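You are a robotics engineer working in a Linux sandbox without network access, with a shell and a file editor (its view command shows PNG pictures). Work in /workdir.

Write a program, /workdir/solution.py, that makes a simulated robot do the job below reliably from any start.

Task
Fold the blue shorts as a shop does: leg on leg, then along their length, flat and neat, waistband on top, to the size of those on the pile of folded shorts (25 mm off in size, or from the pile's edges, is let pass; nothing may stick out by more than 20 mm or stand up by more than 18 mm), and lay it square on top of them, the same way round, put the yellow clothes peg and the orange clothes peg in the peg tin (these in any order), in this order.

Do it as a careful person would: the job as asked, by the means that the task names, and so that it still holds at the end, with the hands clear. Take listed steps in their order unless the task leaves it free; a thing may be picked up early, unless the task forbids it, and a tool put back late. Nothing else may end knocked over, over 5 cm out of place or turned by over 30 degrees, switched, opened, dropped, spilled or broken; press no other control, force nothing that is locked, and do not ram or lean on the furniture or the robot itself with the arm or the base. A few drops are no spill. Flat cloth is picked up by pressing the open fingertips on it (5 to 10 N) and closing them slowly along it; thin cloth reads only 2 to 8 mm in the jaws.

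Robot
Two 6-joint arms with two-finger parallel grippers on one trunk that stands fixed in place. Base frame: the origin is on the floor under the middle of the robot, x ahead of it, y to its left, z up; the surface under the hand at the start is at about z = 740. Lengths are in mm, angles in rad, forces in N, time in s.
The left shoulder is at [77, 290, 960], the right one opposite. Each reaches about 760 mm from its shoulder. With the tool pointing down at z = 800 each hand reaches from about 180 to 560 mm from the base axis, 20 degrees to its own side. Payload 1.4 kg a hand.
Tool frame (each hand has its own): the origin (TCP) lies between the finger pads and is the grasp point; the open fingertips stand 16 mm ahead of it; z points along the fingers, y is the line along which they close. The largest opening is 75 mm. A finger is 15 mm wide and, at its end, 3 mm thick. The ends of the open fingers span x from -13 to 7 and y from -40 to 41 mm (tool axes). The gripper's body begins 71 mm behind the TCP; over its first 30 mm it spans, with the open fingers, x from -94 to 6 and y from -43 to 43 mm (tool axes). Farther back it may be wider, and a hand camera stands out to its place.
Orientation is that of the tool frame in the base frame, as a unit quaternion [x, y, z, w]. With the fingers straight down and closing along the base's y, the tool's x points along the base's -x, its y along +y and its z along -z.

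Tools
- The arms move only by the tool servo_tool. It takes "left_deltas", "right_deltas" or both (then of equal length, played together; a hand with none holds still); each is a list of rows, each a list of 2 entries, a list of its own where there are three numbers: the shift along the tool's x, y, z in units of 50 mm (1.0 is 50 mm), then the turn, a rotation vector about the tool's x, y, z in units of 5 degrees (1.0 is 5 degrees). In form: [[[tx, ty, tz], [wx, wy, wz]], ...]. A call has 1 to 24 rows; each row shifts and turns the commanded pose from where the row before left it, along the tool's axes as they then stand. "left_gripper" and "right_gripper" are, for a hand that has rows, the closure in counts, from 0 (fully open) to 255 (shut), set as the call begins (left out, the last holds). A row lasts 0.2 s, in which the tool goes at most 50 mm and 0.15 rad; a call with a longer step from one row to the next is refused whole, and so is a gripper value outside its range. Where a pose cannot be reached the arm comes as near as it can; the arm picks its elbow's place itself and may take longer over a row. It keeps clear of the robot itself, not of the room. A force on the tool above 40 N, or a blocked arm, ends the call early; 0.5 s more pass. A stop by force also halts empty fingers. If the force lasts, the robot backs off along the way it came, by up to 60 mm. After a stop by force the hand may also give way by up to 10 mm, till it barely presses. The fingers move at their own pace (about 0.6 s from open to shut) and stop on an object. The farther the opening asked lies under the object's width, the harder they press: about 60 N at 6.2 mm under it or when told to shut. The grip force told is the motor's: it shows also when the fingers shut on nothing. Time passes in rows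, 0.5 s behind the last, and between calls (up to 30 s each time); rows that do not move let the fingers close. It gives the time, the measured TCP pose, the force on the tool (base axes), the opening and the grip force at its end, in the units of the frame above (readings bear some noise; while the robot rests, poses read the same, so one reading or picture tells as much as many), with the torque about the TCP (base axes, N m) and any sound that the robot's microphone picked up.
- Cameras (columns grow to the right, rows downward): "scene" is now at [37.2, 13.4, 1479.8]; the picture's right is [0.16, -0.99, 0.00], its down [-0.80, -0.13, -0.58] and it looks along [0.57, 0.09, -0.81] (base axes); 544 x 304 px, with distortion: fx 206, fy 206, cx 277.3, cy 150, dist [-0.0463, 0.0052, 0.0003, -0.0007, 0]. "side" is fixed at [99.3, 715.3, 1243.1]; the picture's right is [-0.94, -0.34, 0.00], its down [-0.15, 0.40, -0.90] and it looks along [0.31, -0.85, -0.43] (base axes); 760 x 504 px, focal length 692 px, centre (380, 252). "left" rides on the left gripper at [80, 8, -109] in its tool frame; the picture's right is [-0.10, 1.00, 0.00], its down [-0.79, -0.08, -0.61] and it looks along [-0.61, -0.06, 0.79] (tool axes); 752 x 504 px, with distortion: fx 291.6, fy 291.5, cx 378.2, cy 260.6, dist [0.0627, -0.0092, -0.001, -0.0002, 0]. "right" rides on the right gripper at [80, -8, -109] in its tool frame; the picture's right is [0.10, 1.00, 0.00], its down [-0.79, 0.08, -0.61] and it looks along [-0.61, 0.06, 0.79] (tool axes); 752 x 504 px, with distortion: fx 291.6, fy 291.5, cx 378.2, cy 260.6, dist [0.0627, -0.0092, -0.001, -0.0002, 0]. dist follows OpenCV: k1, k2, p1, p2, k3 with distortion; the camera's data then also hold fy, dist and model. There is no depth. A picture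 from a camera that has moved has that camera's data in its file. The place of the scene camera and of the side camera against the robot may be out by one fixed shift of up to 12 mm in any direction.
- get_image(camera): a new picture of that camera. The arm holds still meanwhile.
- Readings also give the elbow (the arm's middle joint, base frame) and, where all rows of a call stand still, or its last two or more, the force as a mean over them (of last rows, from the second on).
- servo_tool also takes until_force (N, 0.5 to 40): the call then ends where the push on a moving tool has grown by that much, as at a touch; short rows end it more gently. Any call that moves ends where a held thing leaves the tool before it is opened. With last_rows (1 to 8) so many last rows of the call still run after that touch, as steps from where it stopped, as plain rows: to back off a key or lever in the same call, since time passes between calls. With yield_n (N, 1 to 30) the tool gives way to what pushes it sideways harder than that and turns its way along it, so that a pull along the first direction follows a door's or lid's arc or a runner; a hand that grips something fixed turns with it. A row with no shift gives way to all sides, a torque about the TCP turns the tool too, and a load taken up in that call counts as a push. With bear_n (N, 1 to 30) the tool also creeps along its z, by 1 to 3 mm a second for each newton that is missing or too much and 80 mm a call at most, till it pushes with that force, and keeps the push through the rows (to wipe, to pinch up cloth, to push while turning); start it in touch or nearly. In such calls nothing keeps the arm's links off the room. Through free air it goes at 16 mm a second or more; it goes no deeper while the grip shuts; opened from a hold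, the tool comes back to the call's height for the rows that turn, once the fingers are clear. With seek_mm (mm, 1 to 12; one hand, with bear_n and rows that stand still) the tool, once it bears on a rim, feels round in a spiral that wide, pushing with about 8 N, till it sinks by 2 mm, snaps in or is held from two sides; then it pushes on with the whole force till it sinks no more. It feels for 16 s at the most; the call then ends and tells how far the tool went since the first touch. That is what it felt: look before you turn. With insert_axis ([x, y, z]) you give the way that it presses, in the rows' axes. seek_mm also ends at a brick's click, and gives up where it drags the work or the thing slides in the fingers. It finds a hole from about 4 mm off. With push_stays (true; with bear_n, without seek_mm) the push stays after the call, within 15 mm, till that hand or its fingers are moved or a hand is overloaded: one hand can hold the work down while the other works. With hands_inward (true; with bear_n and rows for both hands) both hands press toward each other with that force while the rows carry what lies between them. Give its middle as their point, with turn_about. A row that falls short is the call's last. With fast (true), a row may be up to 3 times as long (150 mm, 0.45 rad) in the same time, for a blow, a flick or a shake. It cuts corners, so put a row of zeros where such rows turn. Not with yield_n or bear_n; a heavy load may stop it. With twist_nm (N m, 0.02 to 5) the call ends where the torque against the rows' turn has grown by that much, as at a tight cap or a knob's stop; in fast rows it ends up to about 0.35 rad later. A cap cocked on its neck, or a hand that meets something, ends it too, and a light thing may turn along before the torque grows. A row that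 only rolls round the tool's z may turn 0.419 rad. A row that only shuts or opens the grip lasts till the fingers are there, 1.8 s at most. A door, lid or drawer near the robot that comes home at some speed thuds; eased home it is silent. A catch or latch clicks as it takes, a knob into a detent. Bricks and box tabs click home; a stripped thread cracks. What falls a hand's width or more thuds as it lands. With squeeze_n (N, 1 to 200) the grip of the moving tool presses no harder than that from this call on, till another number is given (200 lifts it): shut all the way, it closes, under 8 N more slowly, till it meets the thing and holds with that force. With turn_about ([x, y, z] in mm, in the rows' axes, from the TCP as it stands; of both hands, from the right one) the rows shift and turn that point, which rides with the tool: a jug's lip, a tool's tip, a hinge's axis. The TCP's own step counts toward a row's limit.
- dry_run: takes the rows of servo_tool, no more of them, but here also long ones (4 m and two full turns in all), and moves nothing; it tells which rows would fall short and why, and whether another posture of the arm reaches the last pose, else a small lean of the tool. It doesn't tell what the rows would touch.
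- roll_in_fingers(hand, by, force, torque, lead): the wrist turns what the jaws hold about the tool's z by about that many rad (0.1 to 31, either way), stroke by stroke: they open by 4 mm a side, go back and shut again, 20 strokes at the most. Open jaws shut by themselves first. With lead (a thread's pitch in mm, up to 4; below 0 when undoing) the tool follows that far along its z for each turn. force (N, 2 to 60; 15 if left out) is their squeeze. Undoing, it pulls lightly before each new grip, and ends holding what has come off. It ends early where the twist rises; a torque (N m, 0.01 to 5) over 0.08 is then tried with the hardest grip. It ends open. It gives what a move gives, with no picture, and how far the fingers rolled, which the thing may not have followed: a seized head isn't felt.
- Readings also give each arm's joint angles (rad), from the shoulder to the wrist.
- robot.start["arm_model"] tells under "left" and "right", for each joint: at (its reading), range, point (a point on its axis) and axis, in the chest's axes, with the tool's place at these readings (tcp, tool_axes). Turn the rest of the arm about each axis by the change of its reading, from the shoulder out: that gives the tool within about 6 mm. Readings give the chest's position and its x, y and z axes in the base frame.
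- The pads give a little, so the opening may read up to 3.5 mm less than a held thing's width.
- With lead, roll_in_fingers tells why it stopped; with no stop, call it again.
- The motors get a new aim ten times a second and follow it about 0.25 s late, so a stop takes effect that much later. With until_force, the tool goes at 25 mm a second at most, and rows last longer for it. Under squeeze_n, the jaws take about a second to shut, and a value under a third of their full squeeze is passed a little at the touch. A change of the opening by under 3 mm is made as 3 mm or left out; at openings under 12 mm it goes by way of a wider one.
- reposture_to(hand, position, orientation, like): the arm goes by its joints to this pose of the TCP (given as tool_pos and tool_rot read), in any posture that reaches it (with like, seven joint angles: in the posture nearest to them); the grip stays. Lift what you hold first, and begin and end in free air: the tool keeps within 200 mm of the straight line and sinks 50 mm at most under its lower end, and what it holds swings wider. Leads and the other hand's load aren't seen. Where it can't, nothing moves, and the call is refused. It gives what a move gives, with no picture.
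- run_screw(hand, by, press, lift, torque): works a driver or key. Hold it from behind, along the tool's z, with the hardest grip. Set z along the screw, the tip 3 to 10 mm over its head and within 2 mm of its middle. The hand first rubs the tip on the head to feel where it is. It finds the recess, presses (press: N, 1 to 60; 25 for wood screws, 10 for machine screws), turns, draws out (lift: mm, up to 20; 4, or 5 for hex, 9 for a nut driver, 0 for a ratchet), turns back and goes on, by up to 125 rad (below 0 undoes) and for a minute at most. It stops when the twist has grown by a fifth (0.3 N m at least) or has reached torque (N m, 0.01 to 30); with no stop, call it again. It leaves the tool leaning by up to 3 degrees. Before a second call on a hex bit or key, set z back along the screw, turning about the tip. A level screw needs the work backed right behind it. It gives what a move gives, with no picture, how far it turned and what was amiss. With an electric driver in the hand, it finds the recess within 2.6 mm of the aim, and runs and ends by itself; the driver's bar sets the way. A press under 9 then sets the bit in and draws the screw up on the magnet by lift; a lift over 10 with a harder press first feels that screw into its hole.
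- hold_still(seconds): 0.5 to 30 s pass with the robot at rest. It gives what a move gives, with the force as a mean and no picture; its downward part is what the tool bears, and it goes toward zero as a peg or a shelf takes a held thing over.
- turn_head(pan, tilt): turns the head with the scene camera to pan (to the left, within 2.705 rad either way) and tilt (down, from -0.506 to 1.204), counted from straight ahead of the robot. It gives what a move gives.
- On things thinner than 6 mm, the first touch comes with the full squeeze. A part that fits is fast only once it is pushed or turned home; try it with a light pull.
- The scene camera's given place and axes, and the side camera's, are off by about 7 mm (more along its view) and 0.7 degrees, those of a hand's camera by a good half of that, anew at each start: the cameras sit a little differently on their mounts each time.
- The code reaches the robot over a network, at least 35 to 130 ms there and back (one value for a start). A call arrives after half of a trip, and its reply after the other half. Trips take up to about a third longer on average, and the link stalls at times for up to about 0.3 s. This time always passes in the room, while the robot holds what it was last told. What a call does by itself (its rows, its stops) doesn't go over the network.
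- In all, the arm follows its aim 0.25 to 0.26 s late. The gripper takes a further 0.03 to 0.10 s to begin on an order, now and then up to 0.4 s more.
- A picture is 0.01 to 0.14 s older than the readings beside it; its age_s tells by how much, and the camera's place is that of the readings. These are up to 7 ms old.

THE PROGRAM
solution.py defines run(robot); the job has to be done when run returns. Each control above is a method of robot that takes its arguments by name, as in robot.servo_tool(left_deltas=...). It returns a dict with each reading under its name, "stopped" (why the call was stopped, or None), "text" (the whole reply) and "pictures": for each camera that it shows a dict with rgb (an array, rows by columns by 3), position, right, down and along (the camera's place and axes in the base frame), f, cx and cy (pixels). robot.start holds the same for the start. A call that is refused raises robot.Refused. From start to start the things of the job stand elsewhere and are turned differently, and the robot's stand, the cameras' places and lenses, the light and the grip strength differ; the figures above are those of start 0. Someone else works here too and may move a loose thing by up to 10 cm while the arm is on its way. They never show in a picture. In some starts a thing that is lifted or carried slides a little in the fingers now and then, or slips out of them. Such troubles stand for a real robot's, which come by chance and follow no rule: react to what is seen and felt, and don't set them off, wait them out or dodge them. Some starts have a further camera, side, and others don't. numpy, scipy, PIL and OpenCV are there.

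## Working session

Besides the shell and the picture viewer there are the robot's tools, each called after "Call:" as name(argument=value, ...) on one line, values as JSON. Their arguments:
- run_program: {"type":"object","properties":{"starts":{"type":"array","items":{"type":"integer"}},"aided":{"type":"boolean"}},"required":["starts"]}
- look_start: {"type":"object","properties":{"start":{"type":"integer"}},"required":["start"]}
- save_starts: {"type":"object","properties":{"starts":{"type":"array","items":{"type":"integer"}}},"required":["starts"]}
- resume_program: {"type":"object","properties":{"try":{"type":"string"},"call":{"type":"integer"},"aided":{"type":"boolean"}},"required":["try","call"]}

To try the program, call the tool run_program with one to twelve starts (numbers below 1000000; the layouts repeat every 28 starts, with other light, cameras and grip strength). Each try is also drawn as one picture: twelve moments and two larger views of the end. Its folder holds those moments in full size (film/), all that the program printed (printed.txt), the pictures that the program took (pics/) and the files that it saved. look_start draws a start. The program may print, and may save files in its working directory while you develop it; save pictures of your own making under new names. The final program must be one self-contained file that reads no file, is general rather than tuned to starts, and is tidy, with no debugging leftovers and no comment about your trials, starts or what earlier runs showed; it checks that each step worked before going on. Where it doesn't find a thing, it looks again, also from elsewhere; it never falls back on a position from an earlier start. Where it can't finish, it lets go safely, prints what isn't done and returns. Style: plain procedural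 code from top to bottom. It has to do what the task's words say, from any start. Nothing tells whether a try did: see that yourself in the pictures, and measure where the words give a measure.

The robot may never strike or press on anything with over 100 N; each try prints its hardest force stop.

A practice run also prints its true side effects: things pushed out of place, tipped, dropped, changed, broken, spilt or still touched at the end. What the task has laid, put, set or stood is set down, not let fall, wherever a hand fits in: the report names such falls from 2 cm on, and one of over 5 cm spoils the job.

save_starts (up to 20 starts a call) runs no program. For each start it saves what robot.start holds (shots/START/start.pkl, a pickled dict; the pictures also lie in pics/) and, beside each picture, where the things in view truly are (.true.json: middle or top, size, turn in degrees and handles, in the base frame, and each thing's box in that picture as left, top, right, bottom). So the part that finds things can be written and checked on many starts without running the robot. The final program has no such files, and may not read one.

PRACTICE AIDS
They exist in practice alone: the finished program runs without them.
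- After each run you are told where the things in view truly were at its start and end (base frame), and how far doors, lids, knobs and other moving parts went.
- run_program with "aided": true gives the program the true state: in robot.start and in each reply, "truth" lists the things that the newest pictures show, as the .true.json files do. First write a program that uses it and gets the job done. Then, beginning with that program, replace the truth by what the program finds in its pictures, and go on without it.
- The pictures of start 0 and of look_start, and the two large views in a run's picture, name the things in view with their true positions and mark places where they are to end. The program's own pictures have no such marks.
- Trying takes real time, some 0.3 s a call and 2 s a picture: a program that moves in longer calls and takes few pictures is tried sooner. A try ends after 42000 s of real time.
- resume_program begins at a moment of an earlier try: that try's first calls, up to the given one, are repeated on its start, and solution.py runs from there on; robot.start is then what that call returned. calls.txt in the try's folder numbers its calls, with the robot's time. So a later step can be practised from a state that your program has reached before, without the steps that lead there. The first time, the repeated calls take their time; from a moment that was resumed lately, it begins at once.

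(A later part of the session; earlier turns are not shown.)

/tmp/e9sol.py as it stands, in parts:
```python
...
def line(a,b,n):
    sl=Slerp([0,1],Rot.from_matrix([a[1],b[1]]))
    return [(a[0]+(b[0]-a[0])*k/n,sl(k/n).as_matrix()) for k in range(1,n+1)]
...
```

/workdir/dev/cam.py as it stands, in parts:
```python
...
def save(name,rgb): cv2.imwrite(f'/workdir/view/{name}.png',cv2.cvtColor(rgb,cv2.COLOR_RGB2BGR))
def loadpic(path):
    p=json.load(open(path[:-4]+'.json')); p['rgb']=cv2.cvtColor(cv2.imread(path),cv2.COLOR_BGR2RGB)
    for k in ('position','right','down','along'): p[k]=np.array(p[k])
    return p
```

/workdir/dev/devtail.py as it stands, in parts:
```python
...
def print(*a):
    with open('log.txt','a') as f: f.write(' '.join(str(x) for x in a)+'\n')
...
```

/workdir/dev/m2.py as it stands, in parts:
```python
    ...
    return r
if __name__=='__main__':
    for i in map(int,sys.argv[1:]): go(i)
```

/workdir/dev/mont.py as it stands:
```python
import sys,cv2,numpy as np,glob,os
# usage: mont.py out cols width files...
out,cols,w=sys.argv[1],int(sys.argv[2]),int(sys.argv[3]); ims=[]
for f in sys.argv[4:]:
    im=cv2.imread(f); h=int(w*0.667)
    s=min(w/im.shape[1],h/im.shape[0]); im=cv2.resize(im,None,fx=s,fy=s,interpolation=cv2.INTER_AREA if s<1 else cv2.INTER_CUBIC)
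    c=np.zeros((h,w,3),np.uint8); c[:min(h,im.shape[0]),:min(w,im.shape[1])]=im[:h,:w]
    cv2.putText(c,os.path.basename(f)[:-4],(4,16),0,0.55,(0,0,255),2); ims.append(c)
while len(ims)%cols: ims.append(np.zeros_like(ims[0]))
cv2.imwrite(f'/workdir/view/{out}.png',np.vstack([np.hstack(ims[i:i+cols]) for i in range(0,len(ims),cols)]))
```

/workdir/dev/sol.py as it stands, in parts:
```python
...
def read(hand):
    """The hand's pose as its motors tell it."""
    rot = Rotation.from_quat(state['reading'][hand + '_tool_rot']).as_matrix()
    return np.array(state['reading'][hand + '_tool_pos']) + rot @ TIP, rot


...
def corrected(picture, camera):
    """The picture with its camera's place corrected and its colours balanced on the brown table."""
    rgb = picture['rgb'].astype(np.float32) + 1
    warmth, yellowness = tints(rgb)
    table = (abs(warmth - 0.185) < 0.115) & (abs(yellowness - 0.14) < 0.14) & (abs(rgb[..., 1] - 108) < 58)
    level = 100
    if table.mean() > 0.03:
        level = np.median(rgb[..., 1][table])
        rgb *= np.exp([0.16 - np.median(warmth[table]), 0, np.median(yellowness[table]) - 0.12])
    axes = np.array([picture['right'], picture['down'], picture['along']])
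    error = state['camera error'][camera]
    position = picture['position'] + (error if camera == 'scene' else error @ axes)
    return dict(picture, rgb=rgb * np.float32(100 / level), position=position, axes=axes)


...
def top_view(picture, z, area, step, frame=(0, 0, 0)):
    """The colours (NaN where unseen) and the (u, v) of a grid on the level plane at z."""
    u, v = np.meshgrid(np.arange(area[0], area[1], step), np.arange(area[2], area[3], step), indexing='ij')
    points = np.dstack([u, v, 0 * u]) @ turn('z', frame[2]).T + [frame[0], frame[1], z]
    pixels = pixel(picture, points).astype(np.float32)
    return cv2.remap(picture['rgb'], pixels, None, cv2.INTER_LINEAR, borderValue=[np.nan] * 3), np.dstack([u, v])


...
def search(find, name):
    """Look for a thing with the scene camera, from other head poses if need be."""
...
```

```bash
cd /workdir/dev; cat > top.py <<'EOF'
"""top.py out run which cols res starts... : top views in the true pile frame of the scene pictures; which = 'last', or 'm' (each measure while holding)"""
import sys,glob,re,numpy as np,cv2,cam,sol as S
def info(run,s):
    t=open(f'/workdir/runs/{run}_start{s}/log.txt').read()
    m=re.findall(r'^pile \[(.*?)\] true',t,re.M); pile=np.array(m[0].split(),float)
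    m=re.search(r'scene err \[(.*?)\]',t); err=np.array(m.group(1).split(),float)
    return pile,err,t
def view(f,pile,err,res=1.0,z=780,area=(-80,380,-400,80)):
    p=cam.loadpic(f); p['position']=p['position']+err; p['axes']=np.array([p['right'],p['down'],p['along']]); p['rgb']=p['rgb'].astype(np.float32)
    im=np.nan_to_num(S.top_view(p,z,area,res,pile)[0])[::-1,::-1].clip(0,255).astype(np.uint8).copy()
    pts=np.array([((area[3]-v)/res,(area[1]-u)/res) for u,v in S.PILE]).round().astype(np.int32)
    for a in pts: cv2.circle(im,tuple(map(int,a)),2,(255,255,0),-1)
    return im
def tile(out,ims,cols):
    while len(ims)%cols: ims.append(np.zeros_like(ims[0]))
    cam.save(out,np.vstack([np.hstack(ims[i:i+cols]) for i in range(0,len(ims),cols)]))
def scenes(run,s): return sorted(glob.glob(f'/workdir/runs/{run}_start{s}/pics/*_scene.png'))
if __name__=='__main__':
    out,run,which,cols,res=sys.argv[1:6]; ims=[]
    for s in sys.argv[6:]:
        pile,err,t=info(run,s); fs=scenes(run,s)
        if which=='last': fs=fs[-1:]
        else: fs=[fs[int(k)] for k in which.split(',')]
        for f in fs:
            im=view(f,pile,err,float(res)); cv2.putText(im,s+' '+f.split('/')[-1][:3],(4,16),0,0.6,(255,255,0),2); ims.append(im)
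    tile(out,ims,int(cols))
EOF
python top.py a 015 last 4 1.1 36 38 39 48 53 54 24 336 31 32 2 16
```

```text
(no output)
```

View /workdir/view/a.png

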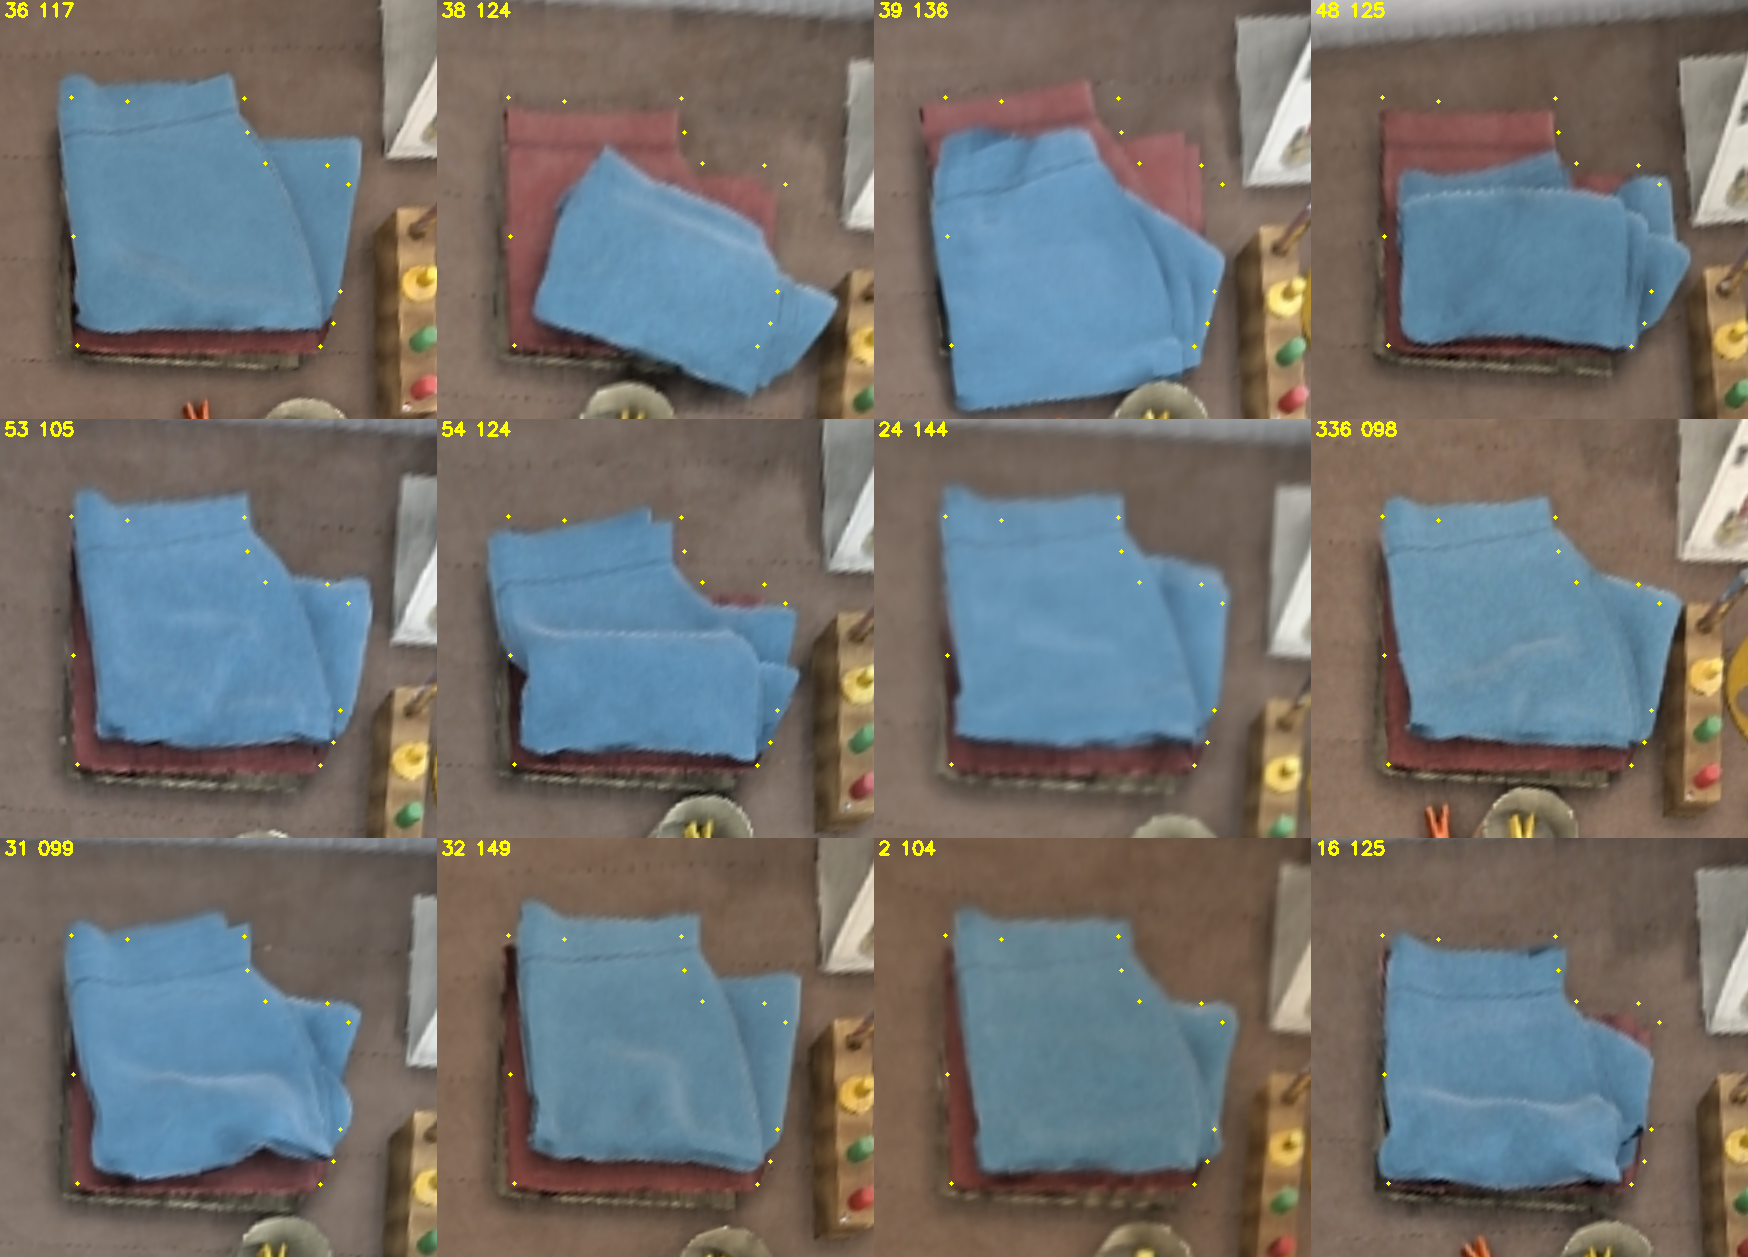

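```bash
cd /workdir/dev; python mont.py a 3 600 ../runs/015_start336/pics/021_left.png ../runs/015_start336/pics/045_right.png ../runs/015_start336/pics/049_right.png ../runs/015_start336/film/03_32s.png ../runs/015_start336/film/04_40s.png ../runs/015_start336/film/07_72s.png; python -c "import mujoco" ; cat ch2.py | head -70
```

```text
import numpy as np, itertools
from chain import sim
PROF={'a':[(0,0),(0,-50),(0,-100),(-10,-135),(-30,-165)],'b':[(0,0),(0,-80),(0,-140),(-20,-170),(-40,-190)],
      'd':[(0,0),(0,0),(-10,-110),(-30,-180),(-50,-200)]}
DATA=[(100,40,'a',123,55),(160,40,'a',140,48),(100,70,'a',110,-54),(160,70,'a',115,-18),(100,40,'b',118,59),(100,70,'b',127,30),(160,40,'b',150,80),(160,70,'b',138,48),(160,70,'d',100,22)]
def P(D,c,p): 
    z=245+c; return [(-D,z),(-D/2,z)]+[(x,z+dz) for x,dz in PROF[p]]
paths=np.array([P(*d[:3]) for d in DATA],float)
print([d[3] for d in DATA],[d[4] for d in DATA])
for tau,drag in itertools.product((0.05,0.09,0.13),(0.5,3)):
    W=sim(paths,Ln=245,drag=drag,tau=tau)[-1,:,-1,0]; G=sim(paths,Ln=169,n=14,drag=drag,tau=tau)[-1,:,-1,0]
    print(tau,drag,W.round(),G.round())
```

View /workdir/view/a.png

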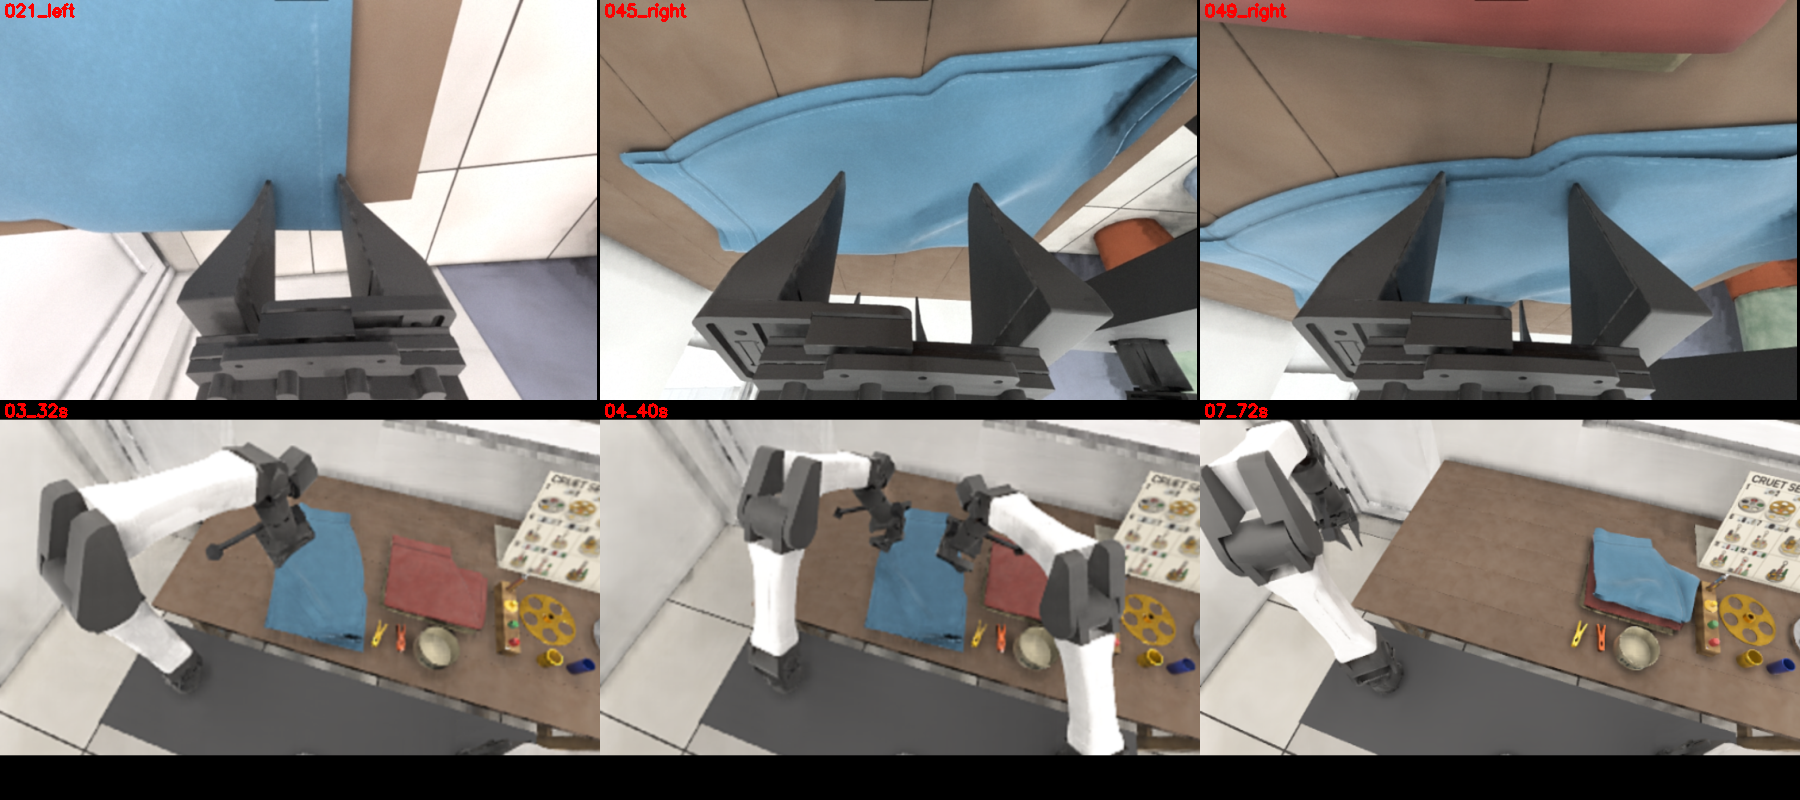

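```bash
cd /workdir/dev; python -c "import mujoco; print(mujoco.__version__)" 2>&1 | tail -1; python -c "import numba; print(numba.__version__)" 2>&1 | tail -1; which gcc g++ cc clang; nproc; free -g | head -2; cat chain.py; python crop.py 2>&1 | head -3; cat crop.py
```

```text
3.10.0
ModuleNotFoundError: No module named 'numba'
2
               total        used        free      shared  buff/cache   available
Mem:               3           0           3           0           0           3
import numpy as np
def sim(paths,Ln=245.,drag=0.0,Lg=22.,mu=0.6,tau=0.08,T=None,n=20,dt=0.0005):
    """paths: (B,K,2) hand aims at 0.2 s; returns tip x history"""
    B,K,_=paths.shape; ds=Ln/n; g=9810.; T=T or 0.2*K+0.8
    X=np.zeros((B,n+1,2)); X[:,:,0]=paths[:,0,0,None]; X[:,:,1]=paths[:,0,1,None]-ds*np.arange(n+1)
    V=np.zeros_like(X); h=paths[:,0].copy(); h1=h.copy(); kb=g*Lg**3/ds**4; ks=1.2e6; H=[]
    for s in range(int(T/dt)):
        t=s*dt/0.2; k=min(int(t),K-2); a=min(t-k,1); aim=paths[:,k]*(1-a)+paths[:,k+1]*a
        h1+=(aim-h1)*dt/tau; h+=(h1-h)*dt/tau
        A=np.zeros_like(X); A[...,1]=-g
        d=X[:,1:]-X[:,:-1]; l=np.linalg.norm(d,axis=2,keepdims=True); e=d/l
        f=(ks*(l-ds)+200*((V[:,1:]-V[:,:-1])*e).sum(2,keepdims=True))*e; A[:,:-1]+=f; A[:,1:]-=f
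        c=kb*(X[:,2:]-2*X[:,1:-1]+X[:,:-2])+20*(V[:,2:]-2*V[:,1:-1]+V[:,:-2]); A[:,2:]-=c; A[:,1:-1]+=2*c; A[:,:-2]-=c
        A-=drag*V
        V+=A*dt; low=X[...,1]+V[...,1]*dt<0
        dv=np.where(low,-X[...,1]/dt-V[...,1],0); V[...,1]+=dv
        V[...,0]-=np.sign(V[...,0])*np.minimum(abs(V[...,0]),mu*abs(dv))
        X+=V*dt; V[:,0]=(h-X[:,0]+V[:,0]*dt)/dt; X[:,0]=h
        if s%100==0: H.append(X.copy())
    return np.array(H)
if __name__=='__main__':
    C=[]
    for D,pre in ((100,0),(100,1),(160,0),(160,1)):
      for c in (15,40):
        for z1 in (0,25,50):
          for z2,z3,x3 in ((50,50,0),(50,50,-30),(80,60,0),(80,60,-30),(100,60,0)):
            z=245+c; P=[(0,z),(-D/2,z),(-D,z)] if pre else [(-D,z)]*3
            P+=[(-D/2,z),(0,z-z1),(0,z-z1-z2),(x3,z-z1-z2-z3)]
            zz=P[-1][1]; P+=[(x3-10*k,max(zz-30*k,60)) for k in (1,2)]
            C.append(((D,pre,c,z1,z2,z3,x3),P))
    paths=np.array([c[1] for c in C],float)
    R=[sim(paths,drag=d,tau=t)[-1,:,-1,0] for d,t in ((0.3,0.06),(2,0.06),(0.3,0.11),(2,0.11))]
    R=np.array(R).T
    for key in sorted({c[0][:2] for c in C}):
        idx=[i for i,c in enumerate(C) if c[0][:2]==key]
        for i in sorted(idx,key=lambda i:-R[i].min())[:4]: print(C[i][0],R[i].round())
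Traceback (most recent call last):
  File "/workdir/dev/crop.py", line 4, in <module>
    out,cols,w=sys.argv[1],int(sys.argv[2]),int(sys.argv[3]); P=np.array(eval(sys.argv[4]),float); hw=float(sys.argv[5]); ims=[]
import sys,cv2,numpy as np,os
from cam import *
# crop.py out cols width x,y,z halfwidth_mm files... : crops round a point of the room
out,cols,w=sys.argv[1],int(sys.argv[2]),int(sys.argv[3]); P=np.array(eval(sys.argv[4]),float); hw=float(sys.argv[5]); ims=[]
for f in sys.argv[6:]:
    p=loadpic(f); c=project(p,P); r=p['f']*hw/((P-p['position'])@p['along']); s=w/(2*r); h=int(w*.75)
    im=cv2.warpAffine(p['rgb'],np.array([[s,0,w/2-s*c[0]],[0,s,h/2-s*c[1]]]),(w,h),flags=cv2.INTER_CUBIC)
    cv2.putText(im,f.split('/')[-3].split('_')[-1]+' '+os.path.basename(f)[:3],(4,16),0,0.55,(255,0,0),2); ims.append(im)
while len(ims)%cols: ims.append(np.zeros_like(ims[0]))
save(out,np.vstack([np.hstack(ims[i:i+cols]) for i in range(0,len(ims),cols)]))which: no gcc in (/usr/local/sbin:/usr/local/bin:/usr/sbin:/usr/bin:/sbin:/bin)
which: no g++ in (/usr/local/sbin:/usr/local/bin:/usr/sbin:/usr/bin:/sbin:/bin)
which: no cc in (/usr/local/sbin:/usr/local/bin:/usr/sbin:/usr/bin:/sbin:/bin)
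which: no clang in (/usr/local/sbin:/usr/local/bin:/usr/sbin:/usr/bin:/sbin:/bin)
```

```bash
cd /workdir/dev; cat > strip.py <<'EOF'
"""my own planar model of the two hanging flaps, for trying out swings offline"""
import numpy as np, mujoco
from mujoco import rollout
DT=0.002
class Strip:
    def __init__(s,Lw=275,Lh=180,Lg=24,tau=0.09,rho=0.6,mu=0.8,beta=0.02,ds=20.):
        lam=0.15 # kg/m
        def chain(name,L,side):
            n=int(round(L/ds)); l=L/n/1000; m=lam*l; k=lam*9.81*(Lg/1000)**3/l; x=''
            for i in range(n):
                pos=f'{side*0.0045} 0 0' if i==0 else f'0 0 {-l}'
                x+=f'<body name="{name}{i}" pos="{pos}"><joint axis="0 1 0" stiffness="{k}" damping="{k*beta}" armature="2e-8"/><inertial pos="0 0 {-l/2}" mass="{m}" diaginertia="{m*(0.0625+l*l)/12} {m*(l*l+1e-6)/12} {m*(0.0625+1e-6)/12}"/>'
                x+=f'<geom type="capsule" size="0.004" fromto="0 0 0 0 0 {-l}" contype="{0 if i==0 else 1}" conaffinity="{0 if i==0 else 1}"/>'
            return x+f'<body name="{name}e" pos="0 0 {-l}"/>'+'</body>'*n,n
        w,s.nw=chain('w',Lw,1); h,s.nh=chain('h',Lh,-1); M=10
        xml=f'''<mujoco><option timestep="{DT}" integrator="implicitfast" density="{rho}" iterations="20"/><default><geom friction="{mu}" solref="0.005 1"/></default><worldbody>
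        <geom type="plane" size="2 2 1"/><body name="hand" gravcomp="1"><joint name="x" type="slide" axis="1 0 0"/><joint name="z" type="slide" axis="0 0 1"/><joint name="p" axis="0 -1 0"/>
        <inertial pos="0 0 0" mass="{M}" diaginertia="1 1 1"/>{w}{h}</body></worldbody><actuator>
        <position joint="x" kp="{M/tau**2}" kv="{2*M/tau}"/><position joint="z" kp="{M/tau**2}" kv="{2*M/tau}"/><position joint="p" kp="{1/tau**2}" kv="{2/tau}"/></actuator></mujoco>'''
        s.m=mujoco.MjModel.from_xml_string(xml); s.d=mujoco.MjData(s.m); s.cache={}
        s.W=[s.m.body(f'w{i}').id for i in list(range(s.nw))+['e']]; s.H=[s.m.body(f'h{i}').id for i in list(range(s.nh))+['e']]
    def hang(s,p):
        p=round(p/10)*10
        if p not in s.cache:
            d=s.d; mujoco.mj_resetData(s.m,d); d.qpos[1]=1; d.ctrl[1]=1
            for i in range(1500):
                d.ctrl[2]=np.radians(p)*min(1,i/400); mujoco.mj_step(s.m,d); d.qvel[3:]*=0.98
            s.cache[p]=d.qpos.copy()
        return s.cache[p]
    def run(s,rows,rest=0.5,every=0):
        """rows: (x,z,pitch) aims every 0.2 s, z above the pile"""
        R=np.array(rows,float)*[1e-3,1e-3,np.pi/180]; q=s.hang(rows[0][2]).copy(); q[:3]=R[0]
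        t=np.arange(0,0.2*(len(R)-1)+rest,DT); C=np.stack([np.interp(t,0.2*np.arange(len(R)),R[:,k]) for k in range(3)],1)
        st,_=rollout.rollout(s.m,s.d,np.r_[0,q,0*q][None],C[None]); st=st[0]
        def shape(x):
            s.d.qpos[:]=x[1:1+s.m.nq]; mujoco.mj_kinematics(s.m,s.d); return s.d.xpos[s.W][:,::2]*1000,s.d.xpos[s.H][:,::2]*1000
        return [shape(x) for x in st[::every]] if every else shape(st[-1])
def draw(frames,name='b'):
    import cv2,cam
    im=np.full((420,800,3),255,np.uint8); cv2.line(im,(0,400),(800,400),(0,0,0)); cv2.line(im,(400,0),(400,420),(200,200,200))
    for W,H in frames:
        for P,c in ((W,(0,0,255)),(H,(255,0,0))): cv2.polylines(im,[np.int32(P*[1,-1]+[400,400])],False,c,1,cv2.LINE_AA)
    return im
def now(D,z=313,p=90):
    return [(-D,z,p),(-D/2,z,p),(0,z,p),(0,z-65,p),(0,z-125,p-4),(-15,z-160,p-9),(-35,z-185,p-13),(-45,z-205,p-18),(-55,z-225,p-25),(-65,z-245,p-30)]
if __name__=='__main__':
    import time,cam
    ims=[]
    for tau in (0.05,0.09):
      for rho in (0,1.2):
        S=Strip(tau=tau,rho=rho,Lw=262,Lh=185); t=time.time(); r=[S.run(now(D)) for D in (120,160,200)]
        print(tau,rho,[(W[-1].round().tolist(),H[-1].round().tolist()) for W,H in r],time.time()-t)
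        ims.append(draw(S.run(now(160),every=50)))
    cam.save('b',np.vstack([np.hstack(ims[:2]),np.hstack(ims[2:])]))
EOF
python strip.py
```

```text
0.05 0 [([81.0, 4.0], [-40.0, 4.0]), ([74.0, 4.0], [-53.0, 4.0]), ([66.0, 4.0], [-124.0, 4.0])] 0.27660393714904785
0.05 1.2 [([90.0, 4.0], [-37.0, 4.0]), ([88.0, 4.0], [-44.0, 4.0]), ([85.0, 4.0], [-49.0, 4.0])] 0.38102054595947266
0.09 0 [([80.0, 4.0], [-64.0, 4.0]), ([75.0, 4.0], [-82.0, 4.0]), ([58.0, 4.0], [-76.0, 4.0])] 0.2602074146270752
0.09 1.2 [([80.0, 4.0], [-46.0, 4.0]), ([82.0, 4.0], [-55.0, 4.0]), ([76.0, 4.0], [-41.0, 4.0])] 0.42697930335998535
```

View /workdir/view/b.png

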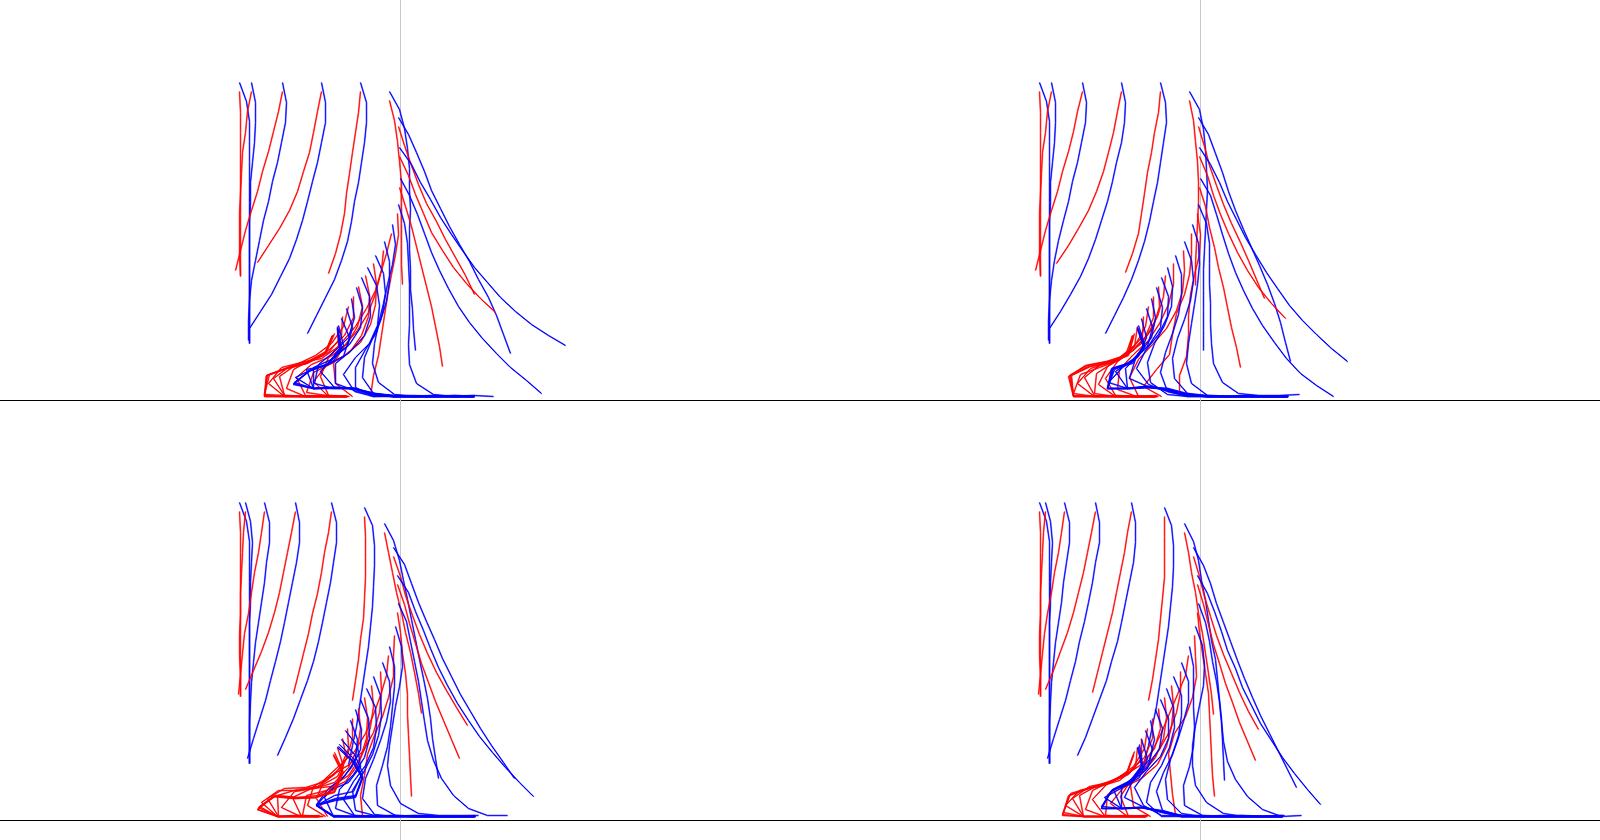

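```bash
cd /workdir/dev; cat > opt1.py <<'EOF'
import numpy as np,sys,time,pickle
from strip import *
np.set_printoptions(precision=0,suppress=True,linewidth=200)
def rows(q,n):
    P=np.array(q[:2*n]).reshape(n,2).copy(); P[:,0]=np.minimum(P[:,0],0); P[:,0]=np.maximum(P[:,0],-300); P[:,1]=np.clip(P[:,1],50,420); P[0,1]=max(P[0,1],300)
    for i in range(1,n):
        d=P[i]-P[i-1]; P[i]=P[i-1]+d*min(1,140/max(np.linalg.norm(d),1))
    e=np.array([-90,45.]); P=np.vstack([P]+[P[-1]+(e-P[-1])*a for a in (.33,.67,1)])
    return [(x,z,90 if i<n else 80-12*(i-n)) for i,(x,z) in enumerate(P)]
def score(S,R,dz=0):
    W,H=S.run([(x,z+dz*(i<len(R)-2),p) for i,(x,z,p) in enumerate(R)],rest=0.3)
    back=np.maximum(-np.diff(W[:,0]),0).sum()+np.maximum(-np.diff(H[:,0]),0).sum()
    return min(H[-1,0],W[-1,0]-95)-back*.5,W[-1,0],H[-1,0]
def cem(models,q,sig,n,iters,pop,seed):
    rng=np.random.default_rng(seed); C=np.eye(len(q))*sig**2
    for it in range(iters):
        Q=rng.multivariate_normal(q,C,pop); Q[0]=q; Q=np.array([np.array(rows(x,n))[:n,:2].ravel() for x in Q])
        F=np.array([[score(S,rows(x,n),dz)[0] for S,dz in models] for x in Q]); f=F.mean(1)*.6+F.min(1)*.4
        e=Q[np.argsort(-f)[:pop//4]]; C=.75*C+.25*(e-q).T@(e-q)/len(e)+np.eye(len(q))*2; q=e.mean(0)
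    R=rows(q,n); print(np.array(R)[:n,:2].round().astype(int).tolist(),np.array([score(S,R,dz)[1:] for S,dz in models]).round().astype(int).tolist(),flush=True)
if __name__=='__main__':
    M=[(Strip(tau=0.06,rho=0.6,Lg=25),12),(Strip(tau=0.09,rho=0.6,Lg=32),-12),(Strip(tau=0.075,rho=1.2,Lg=38),0)]
    k=int(sys.argv[1])
    q=[[(-260,330),(-130,330),(0,330),(0,200),(0,90),(-20,60)],[(-20,330),(-120,330),(-240,330),(-120,330),(0,320),(0,190),(0,80),(-20,60)]][k]
    cem(M,np.ravel(q).astype(float),28,len(q),30,40,k)
EOF
(timeout 560 python opt1.py 0 & timeout 560 python opt1.py 1; wait)
```

```text
[[-296, 378], [-160, 362], [-29, 318], [0, 205], [-6, 70], [-26, 75]] [[177, 78], [179, 80], [179, 80]]
[[-48, 382], [-157, 316], [-283, 326], [-182, 315], [-57, 321], [-6, 213], [-3, 76], [-1, 52]] [[177, 79], [180, 81], [179, 80]]
```

```bash
cd /workdir/dev; sed -i 's/e=np.array(\[-90,45.\])/e=np.array([EX,45.])/; s/^def rows(q,n):/EX=-40\ndef rows(q,n):/' opt1.py; (timeout 570 python opt1.py 0 & timeout 570 python opt1.py 1; wait)
```

```text
[[-293, 350], [-156, 351], [-23, 315], [0, 204], [-2, 65], [-39, 89]] [[197, 99], [183, 85], [185, 86]]
[[-3, 381], [-135, 360], [-264, 349], [-168, 318], [-34, 318], [-2, 193], [-6, 59], [-22, 67]] [[218, 122], [225, 127], [219, 117]]
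```

```bash
cd /workdir/runs/015_start38; sed -n 54,72p calls.txt | cut -c1-260; cd ../../dev; cat ik.py | head -60
```

```text
54 62.1 s servo_tool
55 64.1 s servo_tool
56 65.3 s servo_tool
57 66.7 s servo_tool
58 67.8 s servo_tool
59 70.8 s servo_tool
60 70.9 s get_image
61 71.7 s servo_tool
62 73.7 s servo_tool
63 74.9 s servo_tool
64 76.2 s servo_tool
65 77.5 s servo_tool
66 80.1 s servo_tool
67 80.2 s get_image
68 81.0 s servo_tool
69 83.3 s servo_tool
70 84.5 s servo_tool
71 85.9 s servo_tool
72 87.2 s servo_tool
import numpy as np
from scipy.spatial.transform import Rotation as Rot
BASE={'left':np.array([60.,300.,960.]),'right':np.array([60.,-300.,960.])}
LO=np.array([-2.583,-1.536,0.035,-1.536,0.035,-2.059]); HI=np.array([3.019,2.059,3.054,1.536,3.107,2.059])
def pose(yaw=0,tilt=0,side=0):
    "yaw: heading of the tool's -x (deg); tilt: fingers lean toward that heading; side: lean about the tool's x"
    return (Rot.from_euler('z',yaw,degrees=True)*Rot.from_euler('y',180-tilt,degrees=True)*Rot.from_euler('x',side,degrees=True)).as_matrix()
def ik(h,p,R):
    w=np.asarray(p)-166.3*R[:,2]-44.1*R[:,0]-BASE[h]
    az=np.arctan2(w[1],w[0]); e=np.array([np.cos(az),np.sin(az),0]); n=np.array([-e[1],e[0],0])
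    ur,uz,un=R[:,2]@e,R[2,2],R[:,2]@n
    pitch=np.arctan2(ur,uz)
    if pitch<-np.pi/2: pitch+=2*np.pi
    r=w@e-20-74*np.sin(pitch); z=w[2]-74*np.cos(pitch)
    d=np.hypot(r,z); L1,L2=264,252.2
    c=(d*d-L1*L1-L2*L2)/(2*L1*L2)
    if abs(c)>1: return None,d
    b=np.arccos(c)
    q1=np.arctan2(r,z)-np.arctan2(L2*np.sin(b),L1+L2*np.cos(b))
    q3=b+np.arctan2(60,245); q4=pitch-q1-q3
    q5=np.pi/2+np.arcsin(np.clip(un,-1,1))
    x5=np.cos(pitch)*e-np.sin(pitch)*np.array([0,0,1.]); y5=np.cross(R[:,2],x5)
    q6=np.arctan2(R[:,0]@y5,R[:,0]@x5)
    return np.array([az,q1,q3,q4,q5,q6]),d
def ok(h,p,R,dmax=510,m=0.05):
    q,d=ik(h,p,R)
    return q is not None and d<=dmax and (q[1:]>LO[1:]+m).all() and (q[1:]<HI[1:]-m).all()
if __name__=='__main__':
    from cam import load
    s=load(0)
    np.set_printoptions(precision=3,suppress=True)
    for h in BASE: print(ik(h,s[h+'_tool_pos'],Rot.from_quat(s[h+'_tool_rot']).as_matrix()),s[h+'_joint angles'])
    for z in (755,790,850,950,1050):
      print(z,[(t,min([r for r in range(50,900,5) if ok('left',[60+r,300,z],pose(0,t))],default=0),max([r for r in range(50,900,5) if ok('left',[60+r,300,z],pose(0,t))],default=0)) for t in (-20,0,15,30,40,45,60,90)])
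    for z in (755,790,850,950,1050):
      print('side',z,[(t,max([r for r in range(50,900,5) if ok('left',[60+r,300,z],pose(90,0,-t)) or ok('left',[60+r,300,z],pose(90,0,t))],default=0)) for t in (0,15,30,40,45,60,75,90)])
```

```bash
cd /workdir/runs; grep -h -i "out of reach" */log.txt */printed.txt | cut -c1-420 | awk '!s[substr($0,1,40)]++' | head -12; grep -n "reach" ../dev/lib2.py | head
```

```text
   !! ['left hand out of reach, approached as far as the arm can: row 6 (row 6: the arm would meet the other arm; short by 4.0 mm and 0.0 rad)']
   !! left hand out of reach, approached as far as the arm can: row 1 (row 1: the arm can't take that pose from this posture; short by 0.0 mm and 0.052 rad)
   !! right hand out of reach, approached as far as the arm can: row 10 (row 10: joint 6 at its end (1 is at the shoulder); short by 13.0 mm and 0.035 rad)
49:            if h+' hand out of reach' in r['text']:
50:                t=r['text']; k=t.find(h+' hand out of reach'); print('   !!',t[k:k+260].split('\n')[0])
```

```bash
cd /workdir/dev; cat > fit1.py <<'EOF'
from strip import *
import itertools
for Lg,tau,rho,beta in itertools.product((30,40,50),(0.05,0.09),(0.3,1.2),(0.02,0.08)):
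    S=Strip(tau=tau,rho=rho,Lw=278,Lh=195,Lg=Lg,beta=beta)
    W0,H0=S.run([(0,400,90)]*2)
    r=[S.run([(x,z-10,p) for x,z,p in now(D)]) for D in (160,200)]
    print(Lg,tau,rho,beta,'hang',(W0[-1]-[0,400]).round(),[(round(W[-1,0]),round(H[-1,0])) for W,H in r])
EOF
python fit1.py
```

```text
30 0.05 0.3 0.02 hang [  13. -271.] [(126, 19), (123, 28)]
30 0.05 0.3 0.08 hang [  13. -271.] [(129, 15), (134, 17)]
30 0.05 1.2 0.02 hang [  13. -271.] [(134, 19), (121, 29)]
30 0.05 1.2 0.08 hang [  13. -271.] [(130, 17), (138, 21)]
30 0.09 0.3 0.02 hang [  13. -272.] [(125, 6), (121, 13)]
30 0.09 0.3 0.08 hang [  13. -272.] [(120, 13), (121, 11)]
30 0.09 1.2 0.02 hang [  13. -272.] [(123, 16), (127, 8)]
30 0.09 1.2 0.08 hang [  13. -272.] [(123, 7), (118, 17)]
40 0.05 0.3 0.02 hang [  21. -268.] [(133, 21), (132, 23)]
40 0.05 0.3 0.08 hang [  21. -268.] [(136, 22), (134, 28)]
40 0.05 1.2 0.02 hang [  21. -268.] [(131, 22), (138, 27)]
40 0.05 1.2 0.08 hang [  21. -268.] [(136, 25), (141, 27)]
40 0.09 0.3 0.02 hang [  21. -269.] [(129, 18), (125, 12)]
40 0.09 0.3 0.08 hang [  21. -269.] [(128, 9), (128, 14)]
40 0.09 1.2 0.02 hang [  21. -269.] [(126, 16), (128, 15)]
40 0.09 1.2 0.08 hang [  21. -269.] [(126, 8), (129, 19)]
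50 0.05 0.3 0.02 hang [  32. -265.] [(144, 23), (142, 30)]
50 0.05 0.3 0.08 hang [  32. -265.] [(155, 25), (147, 25)]
50 0.05 1.2 0.02 hang [  32. -265.] [(145, 25), (148, 28)]
50 0.05 1.2 0.08 hang [  32. -265.] [(150, 26), (154, 30)]
50 0.09 0.3 0.02 hang [  32. -265.] [(137, 18), (140, 17)]
50 0.09 0.3 0.08 hang [  32. -265.] [(137, 8), (148, 17)]
50 0.09 1.2 0.02 hang [  32. -265.] [(136, 17), (147, 34)]
50 0.09 1.2 0.08 hang [  32. -265.] [(131, 5), (146, 17)]
```

```bash
cd /workdir/dev; sed -n 48,62p ../runs/015_start54/calls.txt | tr '\n' ';'; cat > opt2.py <<'EOF'
import numpy as np,sys
from strip import *
def rows(q,n,back):
    P=np.array(q[:2*n]).reshape(n,2).copy(); P[:,1]=np.clip(P[:,1],60,370); P[0,1]=max(P[0,1],310)
    for i in range(n):
        if i: d=P[i]-P[i-1]; P[i]=P[i-1]+d*min(1,135/max(np.linalg.norm(d),1))
        P[i,0]=np.clip(P[i,0],-back,-1.25*(506-np.sqrt(506**2-(P[i,1]-190)**2)))
    e=np.array([-50,50.]); P=np.vstack([P]+[P[-1]+(e-P[-1])*a for a in (.5,1)])
    return [(x,z,90 if i<n else 85-8*(i-n)) for i,(x,z) in enumerate(P)]
def score(S,R,dz=0):
    W,H=S.run([(x,z+dz*(i<len(R)-3),p) for i,(x,z,p) in enumerate(R)],rest=0.3)
    back=np.maximum(-np.diff(W[:,0]),0).sum()+np.maximum(-np.diff(H[:,0]),0).sum()
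    return min(H[-1,0],W[-1,0]-100)-back*.7,W[-1,0],H[-1,0]
def cem(models,q,sig,n,back,iters,pop,seed):
    rng=np.random.default_rng(seed); C=np.eye(len(q))*sig**2
    for it in range(iters):
        Q=rng.multivariate_normal(q,C,pop); Q[0]=q; Q=np.array([np.array(rows(x,n,back))[:n,:2].ravel() for x in Q])
        F=np.array([[score(S,rows(x,n,back),dz)[0] for S,dz in models] for x in Q]); f=F.mean(1)*.6+F.min(1)*.4
        e=Q[np.argsort(-f)[:pop//4]]; C=.7*C+.3*(e-q).T@(e-q)/len(e)+np.eye(len(q))*2; q=e.mean(0)
    R=rows(q,n,back); print(back,np.array(R)[:n,:2].round().astype(int).tolist(),np.array([score(S,R,dz)[1:] for S,dz in models]).round().astype(int).tolist(),flush=True)
def family():
    k=dict(Lw=285,Lh=185)
    return [(Strip(tau=0.05,rho=0.1,Lg=30,beta=.02,**k),15),(Strip(tau=0.11,rho=0.6,Lg=32,beta=.06,**k),-15),(Strip(tau=0.07,rho=1.2,Lg=45,beta=.05,**k),-15),(Strip(tau=0.095,rho=1.2,Lg=40,beta=.02,**k),15)]
if __name__=='__main__':
    M=family(); k=int(sys.argv[1])
    for back in ((280,200) if k else (280,200)):
      b=back
      q=[[(-b,340),(-b/2,340),(-25,318),(0,200),(-10,70),(-30,65)],[(-20,360),(-b/2,350),(-b,340),(-b/2-20,320),(-30,318),(0,195),(-10,65),(-25,65)]][k]
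      cem(M,np.ravel(q).astype(float),18,len(q),back,18,28,k)
EOF
(timeout 575 python opt2.py 0 & timeout 575 python opt2.py 1; wait)
```

```text
48 54.5 s servo_tool;49 55.6 s servo_tool;50 57.4 s servo_tool;51 59.3 s servo_tool;52 59.4 s get_image;53 62.2 s servo_tool;54 63.7 s servo_tool;55 64.8 s servo_tool;56 66.0 s servo_tool;57 68.2 s servo_tool;58 70.3 s servo_tool;59 70.4 s get_image;60 73.2 s servo_tool;61 75.1 s servo_tool;62 76.3 s servo_tool;280 [[-47, 361], [-138, 343], [-267, 348], [-160, 321], [-48, 339], [-4, 237], [-10, 102], [-27, 69]] [[213, 105], [201, 78], [224, 101], [195, 60]]
280 [[-280, 347], [-152, 356], [-31, 339], [-3, 229], [-12, 95], [-26, 73]] [[194, 83], [155, 53], [194, 86], [154, 48]]
200 [[-198, 329], [-75, 327], [-25, 326], [-2, 204], [-23, 77], [-45, 62]] [[172, 48], [133, 18], [181, 59], [135, 26]]
200 [[-41, 362], [-142, 363], [-199, 358], [-118, 367], [-29, 330], [-2, 220], [-17, 87], [-45, 63]] [[209, 108], [179, 75], [219, 105], [188, 58]]
```

```bash
cd /workdir/dev; python - <<'EOF'
import top,cv2
ims=[]
for s in (36,38,48,53,54,24,31,16):
    pile,err,t=top.info('015',s); fs=top.scenes('015',s)
    calls=[int(f.split('/')[-1][:3]) for f in fs]
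    k=next(i for i,c in enumerate(calls) if c>50)+1
    im=top.view(fs[k],pile,err,1.15); cv2.putText(im,f'{s} {calls[k]}',(4,16),0,0.6,(255,255,0),2); ims.append(im)
top.tile('a',ims,4)
EOF
```

```text
(no output)
```

View /workdir/view/a.png

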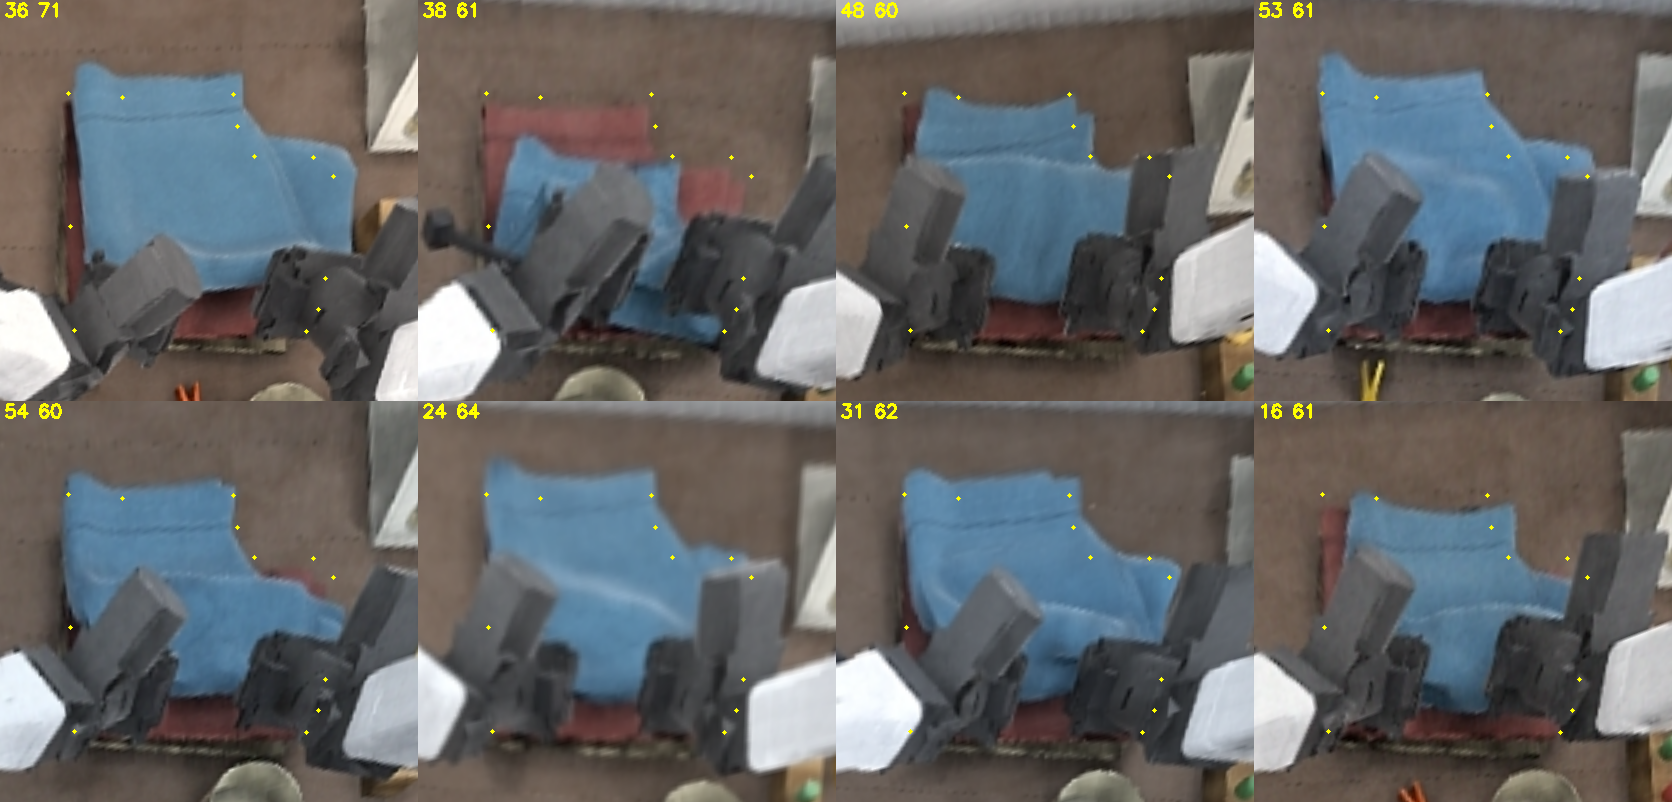

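```bash
cd /workdir/dev; python - <<'EOF'
s=open('opt2.py').read()
s=s.replace("return [(x,z,90 if i<n else 85-8*(i-n)) for i,(x,z) in enumerate(P)]","return [(x,z,np.interp(z,[50,70,200,300],[62,70,85,90])) for x,z in P]")
s=s.replace("np.clip(P[:,1],60,370)","np.clip(P[:,1],70,370)")
s=s[:s.index("if __name__")]+'''if __name__=='__main__':
    M=family(); k=int(sys.argv[1])
    for back,q in [[(280,[(-47,361),(-138,343),(-267,348),(-160,321),(-48,339),(-4,237),(-10,102),(-27,69)]),(200,[(-198,350),(-110,350),(-40,360),(-142,363),(-199,358),(-118,367),(-29,330),(-2,220),(-17,87),(-45,70)])],
                   [(220,[(-41,362),(-142,363),(-219,358),(-118,367),(-29,330),(-2,220),(-17,87),(-45,63)]),(280,[(-280,347),(-152,356),(-31,339),(-3,229),(-12,95),(-26,73)])]][k]:
      cem(M,np.ravel(q).astype(float),14,len(q),back,16,28,k)
'''
open('opt2.py','w').write(s)
EOF
(timeout 578 python opt2.py 0 & timeout 578 python opt2.py 1; wait)
```

```text
220 [[-37, 358], [-163, 359], [-216, 362], [-124, 363], [-28, 324], [-2, 212], [-17, 79], [-34, 72]] [[205, 103], [193, 80], [217, 106], [196, 64]]
280 [[-56, 361], [-129, 337], [-258, 356], [-165, 352], [-53, 359], [-5, 238], [-11, 104], [-45, 72]] [[198, 94], [193, 77], [218, 98], [190, 57]]
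280 [[-279, 335], [-151, 355], [-28, 336], [-2, 230], [-14, 97], [-25, 77]] [[198, 84], [156, 51], [196, 85], [160, 55]]
200 [[-195, 322], [-123, 336], [-29, 337], [-152, 344], [-195, 349], [-117, 368], [-54, 343], [-2, 223], [-13, 90], [-23, 77]] [[217, 113], [203, 96], [217, 104], [207, 59]]
```

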